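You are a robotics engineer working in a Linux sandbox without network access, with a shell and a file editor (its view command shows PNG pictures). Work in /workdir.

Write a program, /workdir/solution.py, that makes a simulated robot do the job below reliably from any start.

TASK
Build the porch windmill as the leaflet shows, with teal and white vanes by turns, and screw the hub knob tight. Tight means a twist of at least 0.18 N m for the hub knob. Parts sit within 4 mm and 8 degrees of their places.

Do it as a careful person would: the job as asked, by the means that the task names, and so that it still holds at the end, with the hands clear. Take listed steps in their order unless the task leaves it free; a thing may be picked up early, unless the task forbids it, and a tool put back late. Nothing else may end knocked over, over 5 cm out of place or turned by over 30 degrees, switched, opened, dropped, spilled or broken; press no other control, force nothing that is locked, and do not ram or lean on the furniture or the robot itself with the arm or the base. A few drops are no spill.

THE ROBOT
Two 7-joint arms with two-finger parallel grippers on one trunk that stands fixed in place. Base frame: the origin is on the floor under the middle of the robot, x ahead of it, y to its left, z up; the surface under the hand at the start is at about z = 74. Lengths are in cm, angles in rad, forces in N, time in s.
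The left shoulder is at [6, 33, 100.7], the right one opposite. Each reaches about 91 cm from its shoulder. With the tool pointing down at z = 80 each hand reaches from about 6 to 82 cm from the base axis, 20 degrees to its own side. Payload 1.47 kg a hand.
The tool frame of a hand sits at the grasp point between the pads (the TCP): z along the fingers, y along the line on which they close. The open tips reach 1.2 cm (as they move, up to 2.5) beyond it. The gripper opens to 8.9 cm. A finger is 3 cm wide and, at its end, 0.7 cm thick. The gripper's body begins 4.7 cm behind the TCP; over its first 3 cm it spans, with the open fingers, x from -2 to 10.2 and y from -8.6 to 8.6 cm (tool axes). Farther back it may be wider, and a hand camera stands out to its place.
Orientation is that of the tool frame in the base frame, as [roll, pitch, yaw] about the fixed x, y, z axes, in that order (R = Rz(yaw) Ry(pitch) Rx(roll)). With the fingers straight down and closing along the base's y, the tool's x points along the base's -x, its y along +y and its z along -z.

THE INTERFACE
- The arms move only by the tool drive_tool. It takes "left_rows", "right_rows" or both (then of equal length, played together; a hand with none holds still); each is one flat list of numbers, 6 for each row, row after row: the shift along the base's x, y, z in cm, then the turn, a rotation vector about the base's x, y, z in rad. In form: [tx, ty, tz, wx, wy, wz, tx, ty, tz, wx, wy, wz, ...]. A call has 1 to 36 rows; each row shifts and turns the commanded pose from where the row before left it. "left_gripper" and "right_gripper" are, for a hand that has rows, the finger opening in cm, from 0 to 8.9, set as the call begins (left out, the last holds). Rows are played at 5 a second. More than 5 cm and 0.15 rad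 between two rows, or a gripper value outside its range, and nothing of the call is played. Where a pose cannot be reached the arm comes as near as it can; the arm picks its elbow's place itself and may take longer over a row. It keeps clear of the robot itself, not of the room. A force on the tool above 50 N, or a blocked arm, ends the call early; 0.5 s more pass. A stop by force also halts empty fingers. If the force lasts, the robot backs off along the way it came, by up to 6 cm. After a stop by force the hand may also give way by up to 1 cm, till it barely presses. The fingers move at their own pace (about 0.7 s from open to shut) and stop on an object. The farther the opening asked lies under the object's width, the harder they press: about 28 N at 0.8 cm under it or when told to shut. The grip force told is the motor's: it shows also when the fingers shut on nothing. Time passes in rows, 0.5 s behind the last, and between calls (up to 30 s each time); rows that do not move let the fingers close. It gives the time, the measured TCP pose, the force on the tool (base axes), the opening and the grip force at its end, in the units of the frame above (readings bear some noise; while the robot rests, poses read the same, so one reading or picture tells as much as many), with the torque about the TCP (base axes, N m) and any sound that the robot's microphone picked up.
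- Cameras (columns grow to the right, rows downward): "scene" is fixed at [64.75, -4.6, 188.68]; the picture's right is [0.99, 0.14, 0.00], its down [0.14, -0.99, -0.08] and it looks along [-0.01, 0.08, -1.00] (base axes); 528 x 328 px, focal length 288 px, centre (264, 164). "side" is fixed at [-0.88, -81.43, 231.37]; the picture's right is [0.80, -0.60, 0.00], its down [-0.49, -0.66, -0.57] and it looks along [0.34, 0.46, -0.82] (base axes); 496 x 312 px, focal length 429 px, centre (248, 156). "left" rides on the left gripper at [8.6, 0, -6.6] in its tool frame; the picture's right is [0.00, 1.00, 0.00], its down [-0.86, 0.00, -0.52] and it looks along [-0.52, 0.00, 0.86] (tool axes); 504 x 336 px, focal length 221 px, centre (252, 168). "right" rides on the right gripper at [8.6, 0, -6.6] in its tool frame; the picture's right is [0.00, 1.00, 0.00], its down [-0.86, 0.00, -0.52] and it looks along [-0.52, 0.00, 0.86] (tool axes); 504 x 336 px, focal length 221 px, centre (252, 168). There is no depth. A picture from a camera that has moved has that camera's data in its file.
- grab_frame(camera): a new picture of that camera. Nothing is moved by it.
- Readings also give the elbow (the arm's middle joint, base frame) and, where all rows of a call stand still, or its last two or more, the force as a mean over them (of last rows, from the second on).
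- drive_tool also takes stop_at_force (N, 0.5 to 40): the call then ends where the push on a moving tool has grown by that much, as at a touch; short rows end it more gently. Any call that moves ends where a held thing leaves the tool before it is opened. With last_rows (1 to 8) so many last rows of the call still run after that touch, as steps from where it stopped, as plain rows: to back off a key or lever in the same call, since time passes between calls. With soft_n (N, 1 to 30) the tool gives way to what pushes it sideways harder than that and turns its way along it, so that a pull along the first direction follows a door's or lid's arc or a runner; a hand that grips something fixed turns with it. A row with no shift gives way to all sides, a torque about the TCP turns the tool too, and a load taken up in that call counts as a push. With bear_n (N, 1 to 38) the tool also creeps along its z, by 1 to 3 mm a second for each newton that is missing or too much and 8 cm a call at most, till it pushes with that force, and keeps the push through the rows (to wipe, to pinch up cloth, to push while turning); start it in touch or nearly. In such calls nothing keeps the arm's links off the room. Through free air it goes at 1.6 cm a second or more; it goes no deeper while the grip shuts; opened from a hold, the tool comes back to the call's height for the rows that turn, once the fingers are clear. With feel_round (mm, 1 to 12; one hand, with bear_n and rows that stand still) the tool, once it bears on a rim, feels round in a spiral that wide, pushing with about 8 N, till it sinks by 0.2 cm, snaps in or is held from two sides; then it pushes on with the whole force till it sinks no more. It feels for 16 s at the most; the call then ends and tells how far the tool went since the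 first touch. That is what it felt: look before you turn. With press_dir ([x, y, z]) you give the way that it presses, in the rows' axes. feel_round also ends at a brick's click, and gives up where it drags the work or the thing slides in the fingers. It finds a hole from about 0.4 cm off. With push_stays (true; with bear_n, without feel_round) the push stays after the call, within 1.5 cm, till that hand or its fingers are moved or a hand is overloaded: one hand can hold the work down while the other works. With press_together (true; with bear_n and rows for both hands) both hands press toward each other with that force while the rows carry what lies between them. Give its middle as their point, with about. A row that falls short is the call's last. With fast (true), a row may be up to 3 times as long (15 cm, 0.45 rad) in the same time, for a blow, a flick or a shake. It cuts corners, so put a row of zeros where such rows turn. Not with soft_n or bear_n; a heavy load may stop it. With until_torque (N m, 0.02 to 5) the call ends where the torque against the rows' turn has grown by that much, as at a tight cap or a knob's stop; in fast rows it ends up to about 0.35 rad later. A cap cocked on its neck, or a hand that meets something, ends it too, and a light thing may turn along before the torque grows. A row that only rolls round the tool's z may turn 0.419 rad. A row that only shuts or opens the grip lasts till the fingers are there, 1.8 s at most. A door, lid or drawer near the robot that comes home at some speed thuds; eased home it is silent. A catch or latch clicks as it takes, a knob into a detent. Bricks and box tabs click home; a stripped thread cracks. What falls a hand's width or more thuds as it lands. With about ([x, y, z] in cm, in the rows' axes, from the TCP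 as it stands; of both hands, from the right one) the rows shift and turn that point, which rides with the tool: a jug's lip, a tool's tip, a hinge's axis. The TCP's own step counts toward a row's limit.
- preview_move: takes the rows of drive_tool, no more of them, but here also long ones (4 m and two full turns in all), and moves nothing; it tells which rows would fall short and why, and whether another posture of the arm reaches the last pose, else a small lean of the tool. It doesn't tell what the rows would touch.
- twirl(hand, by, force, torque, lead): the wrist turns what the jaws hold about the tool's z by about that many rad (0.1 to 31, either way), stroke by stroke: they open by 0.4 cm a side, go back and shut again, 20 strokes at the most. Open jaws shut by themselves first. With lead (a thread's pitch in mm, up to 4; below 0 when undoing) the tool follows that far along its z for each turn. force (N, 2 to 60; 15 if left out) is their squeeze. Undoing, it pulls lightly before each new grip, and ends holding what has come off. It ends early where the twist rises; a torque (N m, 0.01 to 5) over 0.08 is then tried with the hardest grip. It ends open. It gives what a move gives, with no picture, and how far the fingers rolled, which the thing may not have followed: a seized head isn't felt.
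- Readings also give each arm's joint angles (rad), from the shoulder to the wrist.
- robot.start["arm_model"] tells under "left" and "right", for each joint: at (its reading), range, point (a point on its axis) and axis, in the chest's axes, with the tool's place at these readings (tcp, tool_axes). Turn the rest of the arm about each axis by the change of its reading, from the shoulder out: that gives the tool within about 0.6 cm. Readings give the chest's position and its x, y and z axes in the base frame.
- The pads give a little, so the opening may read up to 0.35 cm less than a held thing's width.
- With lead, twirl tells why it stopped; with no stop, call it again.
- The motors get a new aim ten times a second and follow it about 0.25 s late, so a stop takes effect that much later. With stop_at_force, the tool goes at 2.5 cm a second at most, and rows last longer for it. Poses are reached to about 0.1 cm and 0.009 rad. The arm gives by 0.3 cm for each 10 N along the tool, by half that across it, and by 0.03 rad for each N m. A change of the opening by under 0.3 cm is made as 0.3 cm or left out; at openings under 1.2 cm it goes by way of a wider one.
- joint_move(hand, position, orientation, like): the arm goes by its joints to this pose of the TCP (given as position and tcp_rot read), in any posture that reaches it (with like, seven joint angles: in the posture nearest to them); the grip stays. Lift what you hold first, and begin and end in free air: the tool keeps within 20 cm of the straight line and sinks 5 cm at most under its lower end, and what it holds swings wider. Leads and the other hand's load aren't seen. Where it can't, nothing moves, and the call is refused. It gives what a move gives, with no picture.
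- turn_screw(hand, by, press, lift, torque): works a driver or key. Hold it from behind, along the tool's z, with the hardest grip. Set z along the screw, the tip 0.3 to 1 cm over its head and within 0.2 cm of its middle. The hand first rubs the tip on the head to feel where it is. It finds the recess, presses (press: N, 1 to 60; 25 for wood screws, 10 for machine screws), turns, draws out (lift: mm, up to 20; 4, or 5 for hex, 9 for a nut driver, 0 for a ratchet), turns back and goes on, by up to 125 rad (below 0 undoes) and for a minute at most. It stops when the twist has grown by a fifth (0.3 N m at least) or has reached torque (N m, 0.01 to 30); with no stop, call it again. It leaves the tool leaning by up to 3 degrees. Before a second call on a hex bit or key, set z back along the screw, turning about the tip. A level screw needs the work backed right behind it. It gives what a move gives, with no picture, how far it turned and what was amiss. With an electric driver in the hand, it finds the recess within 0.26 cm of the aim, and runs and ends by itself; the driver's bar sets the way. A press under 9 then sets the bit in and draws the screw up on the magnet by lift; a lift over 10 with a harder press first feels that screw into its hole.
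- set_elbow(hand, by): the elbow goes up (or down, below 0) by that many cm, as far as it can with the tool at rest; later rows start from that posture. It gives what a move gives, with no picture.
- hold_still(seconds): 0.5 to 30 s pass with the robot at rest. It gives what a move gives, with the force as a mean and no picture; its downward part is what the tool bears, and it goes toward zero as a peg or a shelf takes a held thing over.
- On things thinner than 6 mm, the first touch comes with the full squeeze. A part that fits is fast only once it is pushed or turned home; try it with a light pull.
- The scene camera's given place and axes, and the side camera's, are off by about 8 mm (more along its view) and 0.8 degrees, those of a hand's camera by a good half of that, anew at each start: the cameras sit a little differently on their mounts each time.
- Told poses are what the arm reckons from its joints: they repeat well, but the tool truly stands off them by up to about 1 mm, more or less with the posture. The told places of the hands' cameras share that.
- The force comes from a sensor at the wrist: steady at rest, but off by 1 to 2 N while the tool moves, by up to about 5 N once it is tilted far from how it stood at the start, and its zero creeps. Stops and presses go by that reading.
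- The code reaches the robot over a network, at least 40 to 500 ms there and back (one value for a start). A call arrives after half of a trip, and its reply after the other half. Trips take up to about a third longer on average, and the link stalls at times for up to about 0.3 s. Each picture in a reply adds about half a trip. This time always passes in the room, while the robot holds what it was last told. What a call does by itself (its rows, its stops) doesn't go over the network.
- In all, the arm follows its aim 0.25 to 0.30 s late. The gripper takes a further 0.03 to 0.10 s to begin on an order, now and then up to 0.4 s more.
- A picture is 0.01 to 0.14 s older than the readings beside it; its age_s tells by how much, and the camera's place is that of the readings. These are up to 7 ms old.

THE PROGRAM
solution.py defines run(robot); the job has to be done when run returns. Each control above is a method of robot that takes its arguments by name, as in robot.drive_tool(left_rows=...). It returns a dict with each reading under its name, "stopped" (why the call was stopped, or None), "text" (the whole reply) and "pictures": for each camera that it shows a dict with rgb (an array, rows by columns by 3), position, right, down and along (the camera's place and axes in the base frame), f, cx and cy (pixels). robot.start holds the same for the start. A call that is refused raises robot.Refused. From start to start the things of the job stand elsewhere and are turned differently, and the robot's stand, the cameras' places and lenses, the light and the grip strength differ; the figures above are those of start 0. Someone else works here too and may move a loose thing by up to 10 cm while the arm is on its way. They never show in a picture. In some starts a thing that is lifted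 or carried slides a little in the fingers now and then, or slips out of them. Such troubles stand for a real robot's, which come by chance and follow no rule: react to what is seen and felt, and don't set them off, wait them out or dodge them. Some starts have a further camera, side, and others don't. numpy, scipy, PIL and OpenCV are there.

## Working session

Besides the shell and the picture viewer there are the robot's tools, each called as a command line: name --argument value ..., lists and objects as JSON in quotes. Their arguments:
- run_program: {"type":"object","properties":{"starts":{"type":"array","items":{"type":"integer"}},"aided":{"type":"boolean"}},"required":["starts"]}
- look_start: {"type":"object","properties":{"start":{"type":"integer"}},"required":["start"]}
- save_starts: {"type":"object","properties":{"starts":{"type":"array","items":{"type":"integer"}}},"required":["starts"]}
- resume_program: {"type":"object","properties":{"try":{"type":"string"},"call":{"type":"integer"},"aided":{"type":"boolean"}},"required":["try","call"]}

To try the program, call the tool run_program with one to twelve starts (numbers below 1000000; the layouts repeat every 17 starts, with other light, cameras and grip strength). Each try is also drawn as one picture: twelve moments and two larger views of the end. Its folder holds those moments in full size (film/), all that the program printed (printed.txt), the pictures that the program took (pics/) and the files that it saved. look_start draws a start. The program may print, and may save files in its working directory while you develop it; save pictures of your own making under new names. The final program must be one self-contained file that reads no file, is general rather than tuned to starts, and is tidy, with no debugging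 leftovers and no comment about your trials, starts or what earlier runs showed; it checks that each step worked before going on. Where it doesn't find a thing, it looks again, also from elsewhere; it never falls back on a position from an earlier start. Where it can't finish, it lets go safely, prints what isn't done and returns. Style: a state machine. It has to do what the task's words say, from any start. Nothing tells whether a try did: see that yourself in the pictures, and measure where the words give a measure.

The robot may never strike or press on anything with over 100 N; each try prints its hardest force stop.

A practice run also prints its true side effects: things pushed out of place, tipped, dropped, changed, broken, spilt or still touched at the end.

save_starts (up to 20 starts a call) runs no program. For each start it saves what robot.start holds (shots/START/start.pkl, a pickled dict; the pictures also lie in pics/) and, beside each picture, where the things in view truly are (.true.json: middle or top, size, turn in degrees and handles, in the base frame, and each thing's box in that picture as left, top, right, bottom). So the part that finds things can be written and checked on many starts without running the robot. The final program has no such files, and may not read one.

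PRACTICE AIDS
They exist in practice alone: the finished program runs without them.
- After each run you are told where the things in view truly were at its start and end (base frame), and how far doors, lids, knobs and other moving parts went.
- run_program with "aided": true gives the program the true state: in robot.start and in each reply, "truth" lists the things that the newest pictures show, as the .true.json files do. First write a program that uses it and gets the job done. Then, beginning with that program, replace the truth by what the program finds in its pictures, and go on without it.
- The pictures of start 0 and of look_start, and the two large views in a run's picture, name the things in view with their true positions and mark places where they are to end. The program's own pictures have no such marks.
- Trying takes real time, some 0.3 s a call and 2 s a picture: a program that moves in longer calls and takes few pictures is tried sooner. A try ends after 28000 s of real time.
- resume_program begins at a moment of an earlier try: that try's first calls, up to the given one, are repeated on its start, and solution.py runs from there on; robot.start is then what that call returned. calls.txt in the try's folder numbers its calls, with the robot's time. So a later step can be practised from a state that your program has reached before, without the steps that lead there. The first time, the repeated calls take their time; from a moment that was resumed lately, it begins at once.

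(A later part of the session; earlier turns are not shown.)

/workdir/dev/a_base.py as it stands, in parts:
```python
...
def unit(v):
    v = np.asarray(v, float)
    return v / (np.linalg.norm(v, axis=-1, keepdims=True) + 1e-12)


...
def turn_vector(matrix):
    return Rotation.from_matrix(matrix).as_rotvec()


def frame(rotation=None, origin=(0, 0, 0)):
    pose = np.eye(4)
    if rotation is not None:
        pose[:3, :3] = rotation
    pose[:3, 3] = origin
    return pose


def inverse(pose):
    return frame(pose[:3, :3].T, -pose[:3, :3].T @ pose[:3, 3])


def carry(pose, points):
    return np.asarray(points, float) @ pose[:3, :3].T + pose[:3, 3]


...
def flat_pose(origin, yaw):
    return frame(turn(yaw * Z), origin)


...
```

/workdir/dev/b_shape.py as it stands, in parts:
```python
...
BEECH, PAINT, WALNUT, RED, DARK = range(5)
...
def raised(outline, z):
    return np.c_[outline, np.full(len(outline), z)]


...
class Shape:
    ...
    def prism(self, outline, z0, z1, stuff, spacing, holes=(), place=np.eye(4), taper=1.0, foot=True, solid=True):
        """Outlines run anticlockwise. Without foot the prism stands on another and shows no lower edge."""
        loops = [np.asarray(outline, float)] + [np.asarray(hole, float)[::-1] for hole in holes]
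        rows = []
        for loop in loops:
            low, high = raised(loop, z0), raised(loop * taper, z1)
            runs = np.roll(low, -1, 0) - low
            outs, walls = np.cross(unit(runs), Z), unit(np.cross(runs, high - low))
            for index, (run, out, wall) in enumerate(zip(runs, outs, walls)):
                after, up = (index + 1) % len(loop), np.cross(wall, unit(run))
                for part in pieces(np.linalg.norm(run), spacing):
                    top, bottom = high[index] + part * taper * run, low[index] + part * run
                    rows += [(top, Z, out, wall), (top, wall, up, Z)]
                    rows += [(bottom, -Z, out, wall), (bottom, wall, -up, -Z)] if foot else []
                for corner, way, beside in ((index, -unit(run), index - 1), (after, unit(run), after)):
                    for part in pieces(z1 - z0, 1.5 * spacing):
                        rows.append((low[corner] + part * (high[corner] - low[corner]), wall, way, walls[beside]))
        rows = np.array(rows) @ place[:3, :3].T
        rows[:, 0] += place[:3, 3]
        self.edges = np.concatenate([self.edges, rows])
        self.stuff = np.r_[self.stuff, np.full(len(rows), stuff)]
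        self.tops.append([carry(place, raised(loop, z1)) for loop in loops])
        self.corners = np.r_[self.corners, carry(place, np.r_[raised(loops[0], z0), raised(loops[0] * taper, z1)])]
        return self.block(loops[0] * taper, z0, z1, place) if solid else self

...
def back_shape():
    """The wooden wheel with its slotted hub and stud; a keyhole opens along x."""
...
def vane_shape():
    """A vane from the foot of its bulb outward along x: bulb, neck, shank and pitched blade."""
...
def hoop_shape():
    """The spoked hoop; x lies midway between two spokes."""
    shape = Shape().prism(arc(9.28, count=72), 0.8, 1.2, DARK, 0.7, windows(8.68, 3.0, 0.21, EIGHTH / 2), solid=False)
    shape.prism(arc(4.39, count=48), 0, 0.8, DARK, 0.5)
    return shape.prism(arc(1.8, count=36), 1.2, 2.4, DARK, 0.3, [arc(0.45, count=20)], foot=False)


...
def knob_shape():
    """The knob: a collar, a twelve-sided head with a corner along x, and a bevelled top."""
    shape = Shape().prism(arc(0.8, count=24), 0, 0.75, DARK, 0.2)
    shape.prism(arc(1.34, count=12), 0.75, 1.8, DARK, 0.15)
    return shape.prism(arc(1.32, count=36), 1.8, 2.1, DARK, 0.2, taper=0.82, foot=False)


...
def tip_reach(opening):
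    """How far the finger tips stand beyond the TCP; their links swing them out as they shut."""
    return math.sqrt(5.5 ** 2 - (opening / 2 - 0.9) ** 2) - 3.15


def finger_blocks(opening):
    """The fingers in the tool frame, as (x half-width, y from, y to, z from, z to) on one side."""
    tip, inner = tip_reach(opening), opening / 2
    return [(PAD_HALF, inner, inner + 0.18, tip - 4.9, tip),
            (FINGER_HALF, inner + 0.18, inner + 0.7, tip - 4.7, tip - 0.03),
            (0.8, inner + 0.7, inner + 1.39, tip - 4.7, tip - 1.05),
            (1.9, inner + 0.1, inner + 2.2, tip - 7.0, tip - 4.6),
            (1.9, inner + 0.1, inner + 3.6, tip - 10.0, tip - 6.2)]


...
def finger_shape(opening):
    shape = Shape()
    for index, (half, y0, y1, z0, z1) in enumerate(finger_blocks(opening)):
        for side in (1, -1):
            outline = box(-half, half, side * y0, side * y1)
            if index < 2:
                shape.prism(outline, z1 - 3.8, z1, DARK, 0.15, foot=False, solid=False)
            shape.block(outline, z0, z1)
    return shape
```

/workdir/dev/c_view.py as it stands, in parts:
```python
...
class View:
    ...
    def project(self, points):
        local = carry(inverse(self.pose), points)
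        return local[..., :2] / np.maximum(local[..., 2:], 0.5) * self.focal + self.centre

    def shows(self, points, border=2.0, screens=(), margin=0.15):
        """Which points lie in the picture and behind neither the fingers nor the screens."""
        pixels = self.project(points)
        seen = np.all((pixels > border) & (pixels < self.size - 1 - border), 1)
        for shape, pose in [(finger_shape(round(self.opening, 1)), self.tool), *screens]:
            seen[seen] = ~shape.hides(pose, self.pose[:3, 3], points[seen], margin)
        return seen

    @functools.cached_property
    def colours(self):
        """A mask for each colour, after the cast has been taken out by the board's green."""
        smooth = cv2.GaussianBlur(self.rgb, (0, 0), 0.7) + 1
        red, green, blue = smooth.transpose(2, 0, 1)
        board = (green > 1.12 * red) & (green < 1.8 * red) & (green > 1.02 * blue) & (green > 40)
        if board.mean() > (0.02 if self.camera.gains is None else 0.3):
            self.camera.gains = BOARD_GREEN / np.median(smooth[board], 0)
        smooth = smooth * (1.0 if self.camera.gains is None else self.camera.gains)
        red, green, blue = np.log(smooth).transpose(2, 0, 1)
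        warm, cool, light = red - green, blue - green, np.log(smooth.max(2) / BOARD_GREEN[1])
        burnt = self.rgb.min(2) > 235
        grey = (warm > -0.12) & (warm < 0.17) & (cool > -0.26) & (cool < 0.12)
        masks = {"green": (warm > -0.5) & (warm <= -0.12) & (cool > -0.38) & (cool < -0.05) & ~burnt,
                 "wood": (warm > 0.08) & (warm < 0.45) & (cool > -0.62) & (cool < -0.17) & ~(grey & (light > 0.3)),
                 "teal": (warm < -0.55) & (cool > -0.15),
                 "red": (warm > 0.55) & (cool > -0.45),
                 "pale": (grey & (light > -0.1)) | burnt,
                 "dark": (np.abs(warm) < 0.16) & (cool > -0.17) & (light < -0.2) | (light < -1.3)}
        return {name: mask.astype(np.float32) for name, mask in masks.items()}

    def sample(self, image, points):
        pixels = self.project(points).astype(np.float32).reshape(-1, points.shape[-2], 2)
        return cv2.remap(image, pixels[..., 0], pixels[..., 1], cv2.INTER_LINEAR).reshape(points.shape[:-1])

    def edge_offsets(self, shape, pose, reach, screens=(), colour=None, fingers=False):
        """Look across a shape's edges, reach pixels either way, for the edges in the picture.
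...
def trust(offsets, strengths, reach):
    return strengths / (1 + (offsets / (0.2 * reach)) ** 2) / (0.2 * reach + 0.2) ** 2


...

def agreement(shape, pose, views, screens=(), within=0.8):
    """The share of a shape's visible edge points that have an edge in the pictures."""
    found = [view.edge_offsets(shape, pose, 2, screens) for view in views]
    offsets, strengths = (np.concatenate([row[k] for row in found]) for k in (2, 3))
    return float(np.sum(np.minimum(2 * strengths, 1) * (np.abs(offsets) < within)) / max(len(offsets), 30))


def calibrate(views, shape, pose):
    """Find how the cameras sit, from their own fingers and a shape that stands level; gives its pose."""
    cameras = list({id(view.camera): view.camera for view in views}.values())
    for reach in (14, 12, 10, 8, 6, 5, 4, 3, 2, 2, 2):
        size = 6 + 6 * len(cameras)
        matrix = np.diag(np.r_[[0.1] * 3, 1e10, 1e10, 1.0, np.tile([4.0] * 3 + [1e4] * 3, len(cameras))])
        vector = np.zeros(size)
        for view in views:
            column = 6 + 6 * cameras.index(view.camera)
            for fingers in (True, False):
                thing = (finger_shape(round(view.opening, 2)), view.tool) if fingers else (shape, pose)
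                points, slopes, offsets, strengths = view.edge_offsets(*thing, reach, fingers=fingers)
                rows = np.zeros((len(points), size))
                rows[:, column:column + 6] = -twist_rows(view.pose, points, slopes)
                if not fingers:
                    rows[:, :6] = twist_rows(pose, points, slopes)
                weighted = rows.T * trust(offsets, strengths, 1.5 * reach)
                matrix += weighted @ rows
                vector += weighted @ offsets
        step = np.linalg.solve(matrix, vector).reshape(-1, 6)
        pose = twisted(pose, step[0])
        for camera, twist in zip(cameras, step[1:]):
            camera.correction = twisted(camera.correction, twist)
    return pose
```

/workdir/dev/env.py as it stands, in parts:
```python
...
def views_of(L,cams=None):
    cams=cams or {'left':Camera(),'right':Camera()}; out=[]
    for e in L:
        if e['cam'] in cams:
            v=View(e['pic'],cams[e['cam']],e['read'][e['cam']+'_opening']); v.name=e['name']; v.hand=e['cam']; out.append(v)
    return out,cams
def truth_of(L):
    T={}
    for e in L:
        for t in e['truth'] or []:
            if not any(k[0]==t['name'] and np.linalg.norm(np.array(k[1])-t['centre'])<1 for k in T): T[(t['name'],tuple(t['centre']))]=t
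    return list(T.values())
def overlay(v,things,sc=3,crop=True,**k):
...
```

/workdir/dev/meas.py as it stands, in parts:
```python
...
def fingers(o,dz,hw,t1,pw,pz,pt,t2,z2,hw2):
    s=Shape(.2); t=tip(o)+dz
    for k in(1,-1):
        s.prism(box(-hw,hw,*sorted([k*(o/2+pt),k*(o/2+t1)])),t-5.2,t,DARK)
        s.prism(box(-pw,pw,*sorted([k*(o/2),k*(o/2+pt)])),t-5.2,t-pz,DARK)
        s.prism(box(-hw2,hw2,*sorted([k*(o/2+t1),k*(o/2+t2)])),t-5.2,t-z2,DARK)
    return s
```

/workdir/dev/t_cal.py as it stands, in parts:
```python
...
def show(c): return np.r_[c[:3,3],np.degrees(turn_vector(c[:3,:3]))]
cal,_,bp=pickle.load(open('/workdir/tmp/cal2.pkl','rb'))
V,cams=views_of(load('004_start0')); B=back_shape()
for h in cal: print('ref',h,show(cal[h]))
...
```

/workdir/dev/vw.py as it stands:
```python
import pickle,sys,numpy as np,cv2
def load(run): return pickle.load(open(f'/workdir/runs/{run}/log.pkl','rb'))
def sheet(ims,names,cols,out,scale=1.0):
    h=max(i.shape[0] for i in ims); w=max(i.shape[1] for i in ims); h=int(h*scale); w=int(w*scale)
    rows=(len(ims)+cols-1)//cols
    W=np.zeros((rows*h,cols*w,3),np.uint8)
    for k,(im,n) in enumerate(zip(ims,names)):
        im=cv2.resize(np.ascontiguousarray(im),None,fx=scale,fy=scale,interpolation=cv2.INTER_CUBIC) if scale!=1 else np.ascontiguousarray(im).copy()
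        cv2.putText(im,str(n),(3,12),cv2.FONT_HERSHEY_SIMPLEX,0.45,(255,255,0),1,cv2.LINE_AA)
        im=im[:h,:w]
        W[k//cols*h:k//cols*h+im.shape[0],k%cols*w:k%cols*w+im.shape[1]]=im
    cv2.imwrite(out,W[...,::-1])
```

```bash
cd /workdir
cat > dev/t_lay.py <<'E'
import json,glob,numpy as np
for s in range(17):
    T=[]
    for f in glob.glob(f'/workdir/shots/{s}/pics/*.true.json'):
        for t in json.load(open(f))['things']:
            if not any(u['name']==t['name'] and u['centre']==t['centre'] for u in T): T.append(t)
    d=lambda t:(np.hypot(t['centre'][0]-6,t['centre'][1]-33),np.hypot(t['centre'][0]-6,t['centre'][1]+33))
    b=[t for t in T if t['name']=='windmill back'][0]
    o=' '.join('%s(%.0f,%.0f)%.0f'%(t['name'].split()[-1],*t['centre'][:2],min(d(t))) for t in T if t['name'].split()[-1] in('hoop','disc','star','knob'))
    print(s,b['centre'][:2],b['yaw'],'L%.1f R%.1f'%d(b),o,'tilts',[(t['name'].split()[-1],t['tilt']) for t in T if t['tilt']>2 and 'leaf' not in t['name']])
E
python3 dev/t_lay.py
cat > dev/t_cal2.py <<'E'
exec(open('/workdir/dev/env.py').read())
ims=[];names=[]
for r in ('20','30'):
    L=load('005_start'+r); V,cams=views_of(L); t=[t for t in truth_of(L) if t['name']=='windmill back'][0]; B=back_shape()
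    for stage in (0,1):
        if stage: p=calibrate(V,B,flat_pose([t['centre'][0]+.3,t['centre'][1]-.3,75],math.radians(t['yaw']+90)))
        for v in V[2:4]:
            ims.append(overlay(v,[(finger_shape(round(v.opening,2)),v.tool)],sc=2,crop=False,fingers=True)[340:,100:900]); names.append(f'{r} {v.name} {stage}')
    print([np.r_[c.correction[:3,3],np.degrees(turn_vector(c.correction[:3,:3]))] for c in cams.values()])
sheet(ims,names,2,'/workdir/tmp/a.png',1.0)
E
python3 dev/t_cal2.py
```

```text
0 [63.5, 2.1] -90.0 L65.3 R67.4 hoop(70,-23)64 disc(80,-38)74 star(67,-39)62 knob(58,-39)52 tilts []
1 [63.0, -8.0] -90.0 L70.2 R62.2 hoop(69,-33)63 disc(77,-48)73 star(64,-52)61 knob(59,-46)55 tilts [('star', 19)]
2 [61.0, 1.9] -88.0 L63.2 R65.1 hoop(68,-23)63 disc(80,-38)74 star(66,-38)60 knob(58,-37)52 tilts [('disc', 19)]
[array([-0.365,  0.485,  0.037, -0.03 ,  1.026, -0.54 ]), array([-0.079, -0.136,  0.987, -0.82 , -0.58 , -0.14 ])]
[array([-0.458,  0.048,  0.042,  0.856,  1.056, -0.208]), array([-0.375, -0.463,  0.223,  0.232, -0.745, -0.094])]Traceback (most recent call last):
  File "/workdir/dev/t_lay.py", line 10, in <module>
    print(s,b['centre'][:2],b['yaw'],'L%.1f R%.1f'%d(b),o,'tilts',[(t['name'].split()[-1],t['tilt']) for t in T if t['tilt']>2 and 'leaf' not in t['name']])
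                                                                                                                   ~^^^^^^^^
KeyError: 'tilt'
```

View /workdir/tmp/a.png

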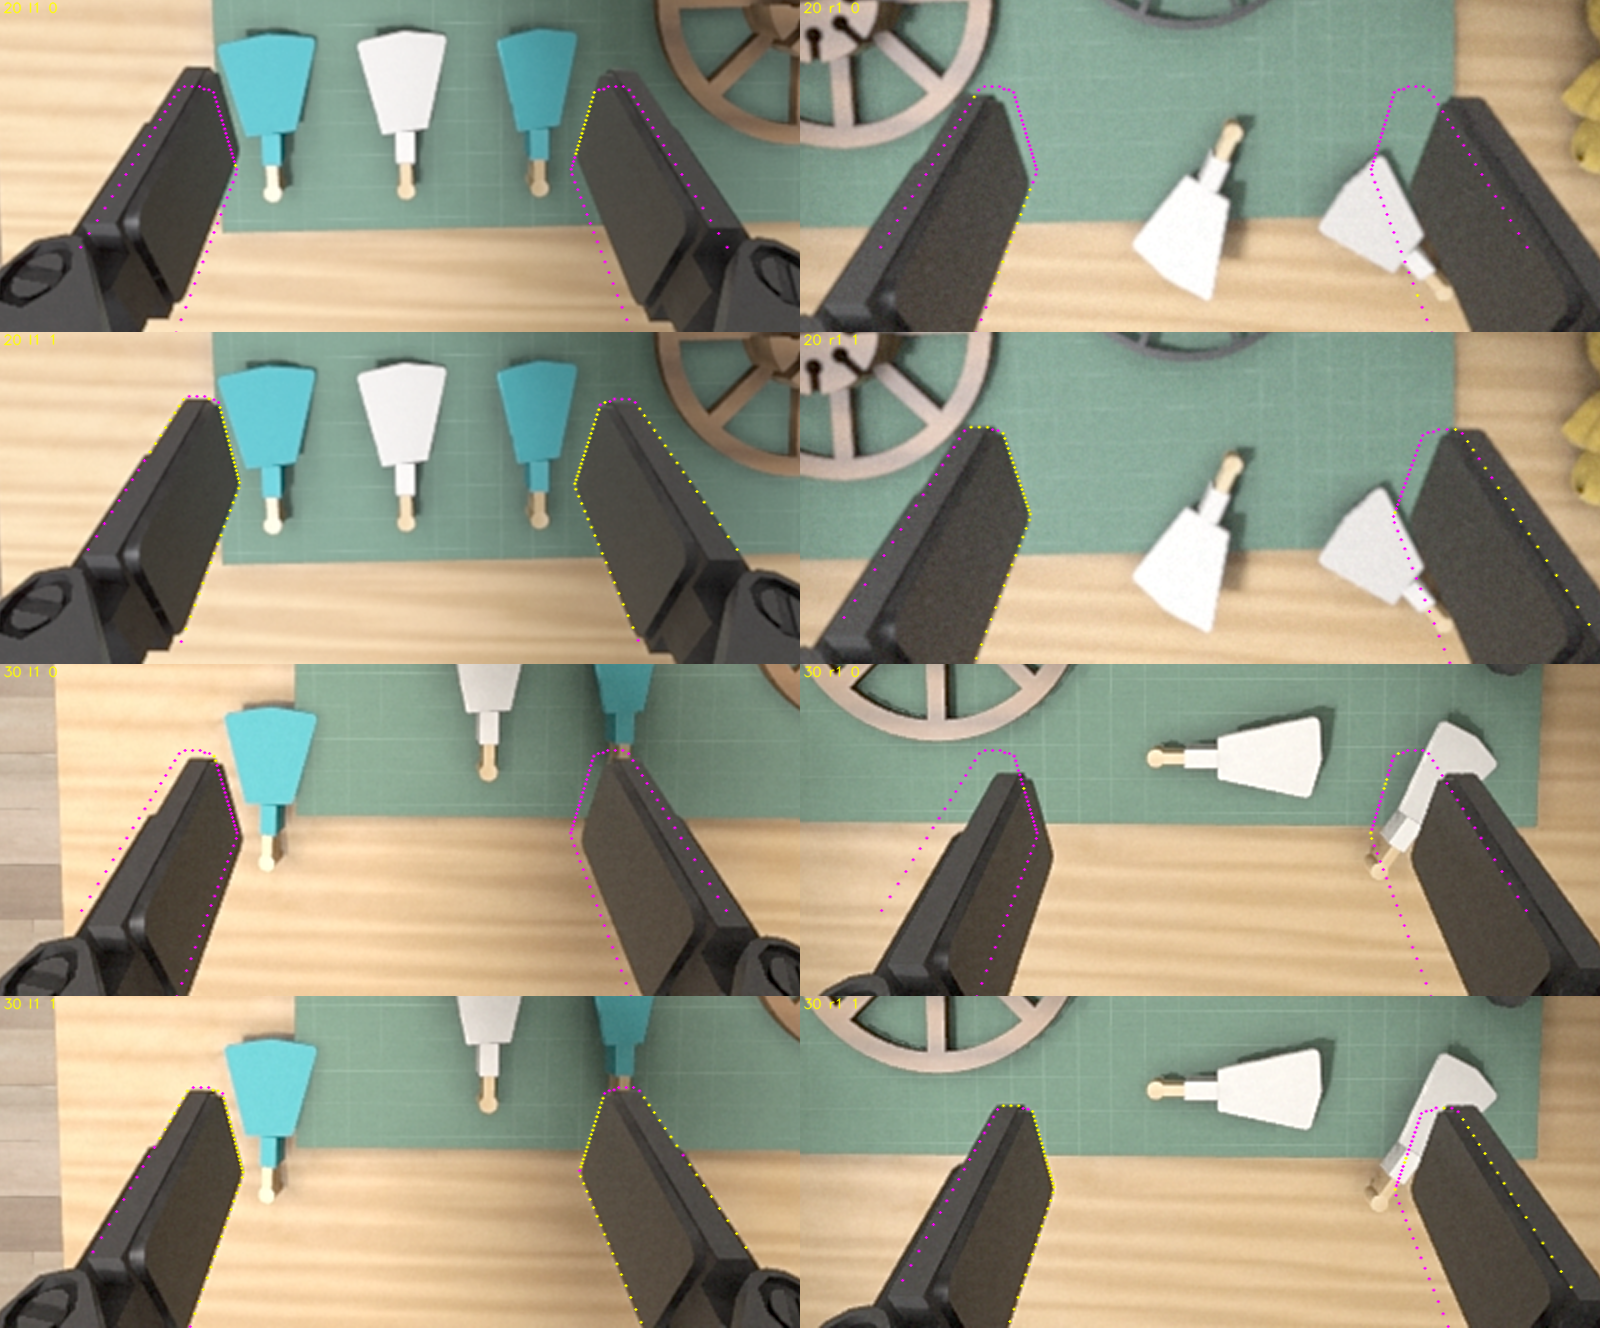

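```bash
cd /workdir && sed -i "s/if t\['tilt'\]>2/if t.get('tilt',0)>2/" dev/t_lay.py && python3 dev/t_lay.py | tail -14
cat > dev/t_fin.py <<'E'
exec(open('/workdir/dev/env.py').read())
cal,_,bp=pickle.load(open('/workdir/tmp/cal2.pkl','rb'))
V,cams=views_of(load('004_start0'))
for h in cal: cams[h].correction=cal[h]
print(sorted({(v.hand,round(v.opening,1)) for v in V}))
for h in cal:
    vs=[v for v in V if v.hand==h and v.opening>8.8]
    R={}
    for v in vs:
        P,g,o,w=v.edge_offsets(finger_shape(round(v.opening,2)),v.tool,3,fingers=True)
        Q=carry(inverse(v.tool),P); t=tip_reach(v.opening)
        for q,gg,oo,ww in zip(Q,g,o,w):
            if ww<.5: continue
            z=q[2]-t; key=('+' if q[1]>0 else '-', 'tip' if z>-.04 else 'z%d'%(-z), '%.2f'%q[0] if abs(abs(q[0])-1.45)<.01 or abs(abs(q[0])-1.58)<.01 else 'x', '%.2f'%(abs(q[1])-v.opening/2) if min(abs(abs(q[1])-v.opening/2-a) for a in (0,.18,.7))<.011 else 'y')
            R.setdefault(key,[]).append((oo,oo/np.linalg.norm(gg)))
    for k in sorted(R):
        if len(R[k])>len(vs): print(h,k,len(R[k])//len(vs),np.median(R[k],0))
v=vs[0]; cv2.imwrite('/workdir/tmp/a.png',overlay(v,[(finger_shape(round(v.opening,2)),v.tool)],sc=4,crop=False,fingers=True)[760:,240:1800,::-1])
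E
python3 dev/t_fin.py
```

```text
3 [62.4, -1.4] -88.0 L66.1 R64.6 hoop(69,-26)64 disc(76,-40)71 star(67,-44)62 knob(68,-52)65 tilts [('vane', 9)]
4 [68.0, -8.0] -90.0 L74.3 R66.9 hoop(74,-33)68 disc(81,-50)77 star(71,-52)68 knob(64,-52)61 tilts [('star', 18)]
5 [66.8, 1.7] -89.0 L68.4 R70.0 hoop(74,-23)68 disc(82,-43)77 star(71,-40)66 knob(64,-40)58 tilts [('vane', 12), ('disc', 16)]
6 [63.0, 7.0] -90.0 L62.6 R69.6 hoop(69,-18)65 disc(80,-37)74 star(65,-35)59 knob(59,-32)53 tilts [('disc', 18)]
7 [62.7, -7.0] -89.0 L69.4 R62.4 hoop(70,-32)64 disc(78,-48)74 star(67,-51)63 knob(60,-58)60 tilts [('vane', 18), ('star', 20), ('knob', 58)]
8 [63.1, 11.1] -91.0 L61.2 R72.1 hoop(69,-14)66 disc(79,-32)73 star(64,-33)59 knob(58,-29)52 tilts [('vane', 19), ('vane', 10)]
9 [62.2, 8.1] -90.0 L61.5 R69.6 hoop(68,-17)64 disc(76,-36)70 star(66,-32)60 knob(59,-34)53 tilts [('disc', 17)]
10 [63.2, 12.0] -90.0 L60.9 R72.8 hoop(69,-13)66 disc(76,-33)70 star(67,-28)61 knob(60,-31)54 tilts [('disc', 15)]
11 [62.1, 2.8] -88.0 L63.7 R66.5 hoop(69,-22)64 disc(78,-40)72 star(66,-41)60 knob(60,-36)54 tilts [('vane', 35), ('star', 20)]
12 [62.8, 2.1] -90.0 L64.7 R66.8 hoop(69,-23)64 disc(77,-40)71 star(68,-42)62 knob(58,-40)53 tilts [('vane', 14)]
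13 [68.4, -7.7] -90.0 L74.5 R67.3 hoop(74,-33)69 disc(84,-53)80 star(72,-48)68 knob(63,-48)59 tilts [('vane', 12), ('disc', 14)]
14 [66.6, 6.8] -90.0 L66.0 R72.5 hoop(73,-18)68 disc(80,-34)74 star(70,-33)64 knob(64,-36)59 tilts []
15 [63.0, 7.0] -90.0 L62.6 R69.6 hoop(69,-18)65 disc(81,-36)75 star(67,-33)61 knob(59,-32)53 tilts [('vane', 35), ('disc', 14)]
16 [62.7, 2.8] -90.0 L64.2 R67.1 hoop(69,-22)64 disc(76,-41)70 star(66,-41)60 knob(59,-36)53 tilts [('vane', 39), ('star', 17)]
[('left', 0.0), ('left', 1.2), ('left', 2.6), ('left', 3.4), ('left', 4.5), ('left', 5.8), ('left', 7.0), ('left', 8.9), ('right', 0.0), ('right', 1.2), ('right', 2.6), ('right', 3.4), ('right', 4.5), ('right', 5.8), ('right', 7.0), ('right', 8.9)]
left ('+', 'tip', '1.58', 'y') 2 [-1.193 -0.054]
left ('+', 'tip', 'x', '-0.00') 8 [0.032 0.001]
left ('+', 'tip', 'x', '0.00') 9 [0.029 0.001]
left ('+', 'z0', '-1.45', '-0.00') 1 [-0.045 -0.002]
left ('+', 'z0', '-1.45', '0.00') 2 [-0.074 -0.004]
left ('+', 'z0', '1.58', '0.70') 3 [0.021 0.001]
left ('+', 'z1', '-1.45', '-0.00') 2 [-0.01 -0.  ]
left ('+', 'z1', '-1.45', '0.00') 2 [-0.004 -0.   ]
left ('+', 'z1', '1.58', '0.70') 4 [0.159 0.006]
left ('+', 'z2', '-1.45', '-0.00') 2 [-0.011 -0.   ]
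left ('+', 'z2', '-1.45', '0.00') 1 [-0.018 -0.001]
left ('+', 'z2', '1.58', '0.70') 3 [2.981 0.102]
left ('+', 'z3', '-1.45', '-0.00') 1 [-0.018 -0.001]
left ('+', 'z3', '-1.45', '0.00') 1 [-0.019 -0.001]
left ('-', 'tip', '1.58', 'y') 2 [-1.231 -0.055]
left ('-', 'tip', 'x', '-0.00') 9 [-0.056 -0.002]
left ('-', 'tip', 'x', '0.00') 9 [-0.044 -0.002]
left ('-', 'z0', '-1.45', '-0.00') 1 [0.249 0.013]
left ('-', 'z0', '-1.45', '0.00') 1 [0.245 0.012]
left ('-', 'z0', '1.58', '0.70') 4 [-0.19  -0.008]
left ('-', 'z1', '-1.45', '-0.00') 2 [0.224 0.011]
left ('-', 'z1', '-1.45', '0.00') 2 [0.246 0.012]
left ('-', 'z1', '1.58', '0.70') 5 [-0.089 -0.003]
left ('-', 'z2', '-1.45', '-0.00') 1 [0.287 0.012]
left ('-', 'z2', '-1.45', '0.00') 2 [0.294 0.013]
left ('-', 'z2', '1.58', '0.70') 4 [1.997 0.069]
left ('-', 'z3', '-1.45', '-0.00') 1 [0.243 0.009]
left ('-', 'z3', '-1.45', '0.00') 1 [0.286 0.012]
left ('-', 'z3', '1.58', '0.70') 4 [2.425 0.076]
right ('+', 'tip', '1.58', 'y') 2 [0.543 0.024]
right ('+', 'tip', 'x', '-0.00') 8 [1.249 0.056]
right ('+', 'tip', 'x', '0.00') 10 [1.273 0.056]
right ('+', 'z0', '-1.45', '-0.00') 2 [0.061 0.003]
right ('+', 'z0', '-1.45', '0.00') 1 [0.04  0.002]
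right ('+', 'z0', '1.58', '0.70') 3 [-0.372 -0.016]
right ('+', 'z1', '-1.45', '-0.00') 2 [0.122 0.006]
right ('+', 'z1', '-1.45', '0.00') 2 [0.118 0.005]
right ('+', 'z1', '1.58', '0.70') 4 [-0.178 -0.007]
right ('+', 'z2', '-1.45', '-0.00') 2 [0.099 0.004]
right ('+', 'z2', '-1.45', '0.00') 1 [0.095 0.004]
right ('+', 'z2', '1.58', '0.70') 3 [1.468 0.051]
right ('+', 'z3', '-1.45', '0.00') 1 [0.107 0.004]
right ('+', 'z3', '1.58', '0.70') 3 [1.799 0.056]
right ('-', 'tip', '1.58', 'y') 2 [0.431 0.019]
right ('-', 'tip', 'x', '-0.00') 11 [1.127 0.052]
right ('-', 'tip', 'x', '0.00') 7 [1.129 0.052]
right ('-', 'z0', '-1.45', '-0.00') 2 [0.213 0.011]
right ('-', 'z0', '-1.45', '0.00') 1 [0.23  0.011]
right ('-', 'z0', '1.58', '0.70') 3 [-0.319 -0.014]
right ('-', 'z1', '-1.45', '-0.00') 2 [0.265 0.012]
right ('-', 'z1', '-1.45', '0.00') 1 [0.282 0.013]
right ('-', 'z1', '1.58', '0.70') 4 [-0.182 -0.007]
right ('-', 'z2', '-1.45', '-0.00') 2 [0.344 0.015]
right ('-', 'z2', '-1.45', '0.00') 1 [0.349 0.015]
right ('-', 'z3', '-1.45', '-0.00') 1 [0.338 0.014]
```

View /workdir/tmp/a.png

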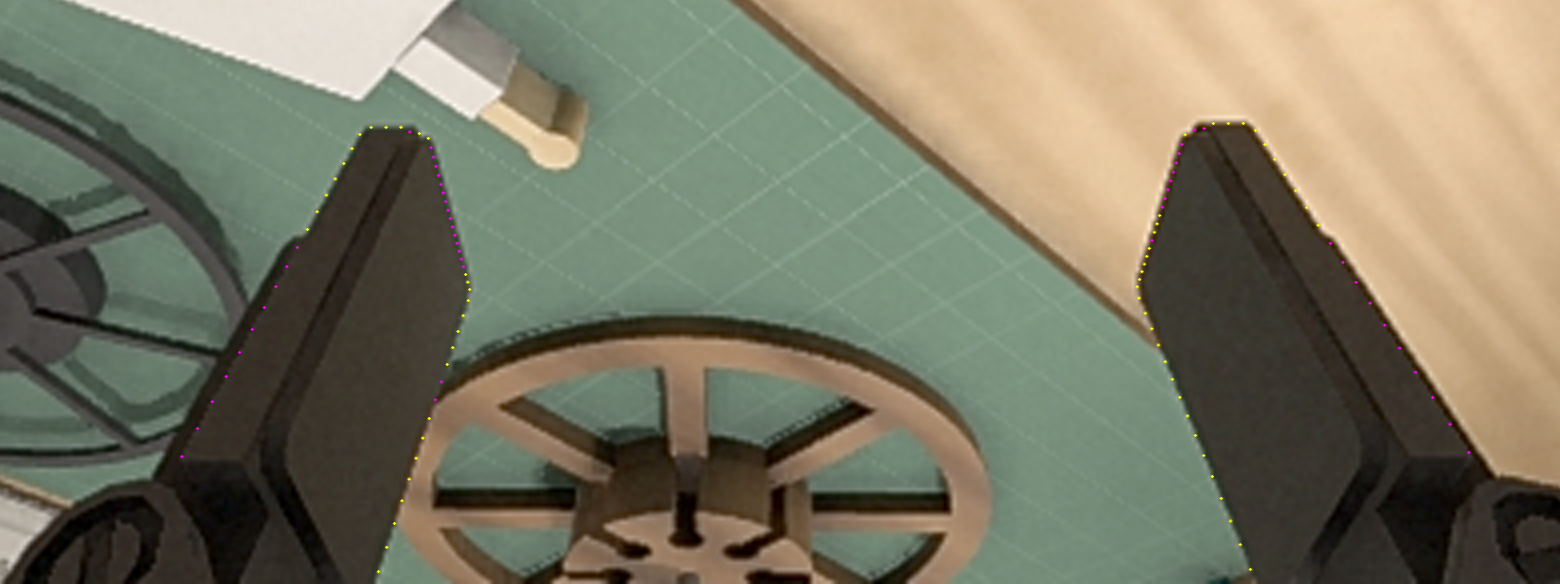

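```bash
cd /workdir && python3 - <<'E'
s=open('dev/b_shape.py').read()
s=s.replace("- (opening / 2 - 0.9) ** 2) - 3.15","- (opening / 2 - 0.9) ** 2) - 3.12")
s=s.replace("tip - 4.7, tip - 0.03)","tip - 4.7, tip - 0.08)")
s=s.replace("shape.prism(outline, z1 - 3.8, z1, DARK, 0.15, foot=False, solid=False)","shape.prism(outline, z1 - (3.8, 1.7)[index], z1, DARK, 0.15, foot=False, solid=False)")
s=s.replace("self.tops.append([carry(place, raised(loop, z1)) for loop in loops])","self.tops.append((stuff, [carry(place, raised(loop, z1)) for loop in loops]))")
open('dev/b_shape.py','w').write(s)
s=open('dev/c_view.py').read()
s=s.replace('''    def sample(self, image, points):
        pixels = self.project(points).astype(np.float32).reshape(-1, points.shape[-2], 2)
        return cv2.remap(image, pixels[..., 0], pixels[..., 1], cv2.INTER_LINEAR).reshape(points.shape[:-1])
''','''    @functools.cached_property
    def weights(self):
        """How much each pixel tells about the table: most in the middle, nothing behind the fingers."""
        columns, rows = np.meshgrid(*(np.linspace(0, size - 1, size // 4) for size in self.size))
        rays = np.dstack([(columns - self.centre[0]) / self.focal, (rows - self.centre[1]) / self.focal, np.ones_like(rows)])
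        free = self.shows(carry(self.pose, 20 * rays.reshape(-1, 3)), 0.5, margin=0.4).reshape(rows.shape)
        weights = free / np.sum(rays ** 2, 2) ** 6
        return cv2.resize(weights.astype(np.float32), tuple(self.size), interpolation=cv2.INTER_NEAREST)

    def sample(self, image, points):
        pixels = self.project(points).astype(np.float32).reshape(-1, points.shape[-2], 2)
        taken = cv2.remap(image, pixels[..., 0], pixels[..., 1], cv2.INTER_LINEAR)
        return taken.reshape(points.shape[:-1])
''')
s=s.replace('''def agreement(shape, pose, views, screens=(), within=0.8):
    """The share of a shape's visible edge points that have an edge in the pictures."""
    found = [view.edge_offsets(shape, pose, 2, screens) for view in views]''','''def agreement(shape, pose, views, screens=(), colour=None):
    """The share of a shape's visible edge points that have an edge in the pictures."""
    within = 1.5 if colour else 0.8
    found = [view.edge_offsets(shape, pose, 2, screens, colour) for view in views]''')
s=s.replace('''def calibrate(views''','''def find_fingers(views):
    """Set a camera roughly: shift it till its fingers' outline parts dark from light in all its pictures."""
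    view = views[0]
    view.camera.correction = np.eye(4)
    light = cv2.GaussianBlur(np.log(np.max([each.rgb[..., 1] for each in views], 0).clip(15, 90)), (0, 0), 1.5)
    points, slopes = view.edge_offsets(finger_shape(round(view.opening, 2)), view.tool, 2, fingers=True)[:2]
    across, along = np.arange(-1.5, 1.51, 0.15), np.arange(-2.1, 2.11, 0.3)
    shifts = np.stack(np.meshgrid(across, across, along), -1).reshape(-1, 3)
    moved = points - (shifts @ view.told[:3, :3].T)[:, None]
    contrast = view.sample(light, moved + 0.15 * unit(slopes)) - view.sample(light, moved - 0.15 * unit(slopes))
    view.camera.correction = frame(None, shifts[contrast.mean(1).argmax()])


def calibrate(views''')
s=s.replace("(14, 12, 10, 8, 6, 5, 4, 3, 2, 2, 2)","(9, 7, 6, 5, 4, 3, 2, 2, 2)")
s=s.replace("points, slopes, offsets, strengths = view.edge_offsets(*thing, reach, fingers=fingers)","near = min(reach, 4) if fingers else reach\n                points, slopes, offsets, strengths = view.edge_offsets(*thing, near, fingers=fingers)")
s=s.replace("weighted = rows.T * trust(offsets, strengths, 1.5 * reach)","weighted = rows.T * trust(offsets, strengths, 1.5 * near)")
open('dev/c_view.py','w').write(s)
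E
cat > dev/t_cal.py <<'E'
exec(open('/workdir/dev/env.py').read())
def show(c): return np.r_[c[:3,3],np.degrees(turn_vector(c[:3,:3]))]
B=back_shape()
for r in sorted(glob.glob('/workdir/runs/005*')):
    L=load(os.path.basename(r)); V,cams=views_of(L); t=[t for t in truth_of(L) if t['name']=='windmill back'][0]
    t0=time.time()
    for h in cams: find_fingers([v for v in V if v.hand==h])
    t1=time.time(); c0=[c.correction[:3,3] for c in cams.values()]
    p=calibrate(V,B,flat_pose([t['centre'][0]+.4,t['centre'][1]-.4,75],math.radians(t['yaw']+92)))
    print(r[-2:],p[:3,3]-[*t['centre'][:2],74.9],*c0,*[show(c.correction) for c in cams.values()],[round(agreement(B,p,[v]),2) for v in V],round(t1-t0,1),round(time.time()-t1,1))
from scipy.spatial import ConvexHull
for name,S,com in (('vane',vane_shape(),[6.0,0,1.14]),('knob',knob_shape(),[0,0,1.3]),('hoop',hoop_shape(),[0,0,.9])):
    H=ConvexHull(S.corners); out=[]
    for eq,tri in zip(H.equations,H.simplices):
        p=np.array(com)-(eq[:3]@com+eq[3])*eq[:3]; A=S.corners[tri]; w=np.linalg.lstsq(np.r_[A.T,[[1,1,1]]],np.r_[p,1],rcond=None)[0]
        if w.min()>-.03:
            n=-eq[:3]; o=(round(math.degrees(math.atan2(n[1],n[2]))),round(math.degrees(math.asin(n[0]))),round(-(eq[:3]@com+eq[3]),2),round(math.degrees(math.acos(n[2]))))
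            if name!='vane': o=o[2:]
            if o not in out: out.append(o)
    print(name,out)
E
python3 dev/t_cal.py
```

```text
19 [-0.029 -0.059  0.009] [ 0.75 -0.    0.  ] [-0.15 -0.15  0.  ] [ 0.814 -0.053 -0.142 -0.366 -0.132  0.408] [-0.191 -0.34  -0.091 -0.261  0.119  0.541] [0.87, 0.99, 0.97, 0.99, 0.98, 0.0] 0.2 0.2
20 [ 0.053 -0.106  0.044] [-0.15  0.45  0.  ] [-0.3   0.15  1.5 ] [-0.234  0.42   0.072 -0.229  0.412 -0.51 ] [-0.258  0.04   1.432 -0.606 -0.602 -0.127] [0.0, 0.94, 0.95, 0.93, 0.97, 0.0] 0.1 0.2
24 [ 0.02  -0.072  0.053] [0.3 0.3 0.3] [-0.45 -0.3   0.9 ] [ 0.243  0.26   0.142  0.211  0.075 -0.1  ] [-0.34  -0.169  1.001  0.129 -0.211  0.004] [0.0, 0.99, 0.97, 0.98, 0.97, 1.0] 0.1 0.2
25 [-0.013 -0.001  0.017] [0.3 0.3 0. ] [-0.  -0.6 -0.9] [0.162 0.389 0.051 0.253 0.574 0.215] [-0.006 -0.502 -0.87   0.04  -0.231 -0.09 ] [0.97, 0.99, 0.97, 0.98, 0.99, 0.0] 0.1 0.2
28 [-0.01  -0.074  0.001] [-0.3 -0.  -0.9] [-0.45  0.6  -0.3 ] [-0.289 -0.061 -0.909 -0.217 -0.103 -0.191] [-0.368  0.532 -0.306 -0.122 -0.215  0.288] [1.0, 0.99, 0.95, 1.0, 0.98, 0.0] 0.1 0.2
30 [-0.075 -0.071  0.096] [-0.15 -0.15  0.  ] [-0.75 -0.3   0.9 ] [-0.333 -0.051  0.091  0.428  0.465 -0.213] [-0.552 -0.244  0.689  0.421 -0.675 -0.047] [0.0, 0.99, 0.98, 0.98, 0.97, 1.0] 0.1 0.2
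32 [0.005 0.032 0.024] [-0.15 -0.   -0.3 ] [-0.3  -0.15 -0.6 ] [-0.224  0.019 -0.47  -0.067  0.556 -0.242] [-0.229 -0.04  -0.696  0.18   0.004  0.275] [0.95, 0.98, 0.94, 0.99, 0.97, 0.0] 0.1 0.2
33 [ 0.019 -0.06   0.108] [-0.15 -0.15 -0.3 ] [ 0.15 -0.6   0.3 ] [-0.222 -0.049 -0.463  0.257  0.141  0.075] [ 0.234 -0.511  0.117  0.477 -0.261  0.115] [0.97, 0.99, 0.95, 0.99, 0.98, 0.0] 0.1 0.2
vane [(-18, -10, np.float64(0.98), 20), (161, -2, np.float64(0.63), 161), (71, -81, np.float64(5.51), 87), (-109, -81, np.float64(5.55), 93), (-180, 90, np.float64(6.59), 90)]
knob [(np.float64(1.38), 57), (np.float64(1.3), 89), (np.float64(1.3), 0), (np.float64(0.8), 180)]
hoop [(np.float64(9.27), 90), (np.float64(0.9), 0), (np.float64(1.5), 180)]
```

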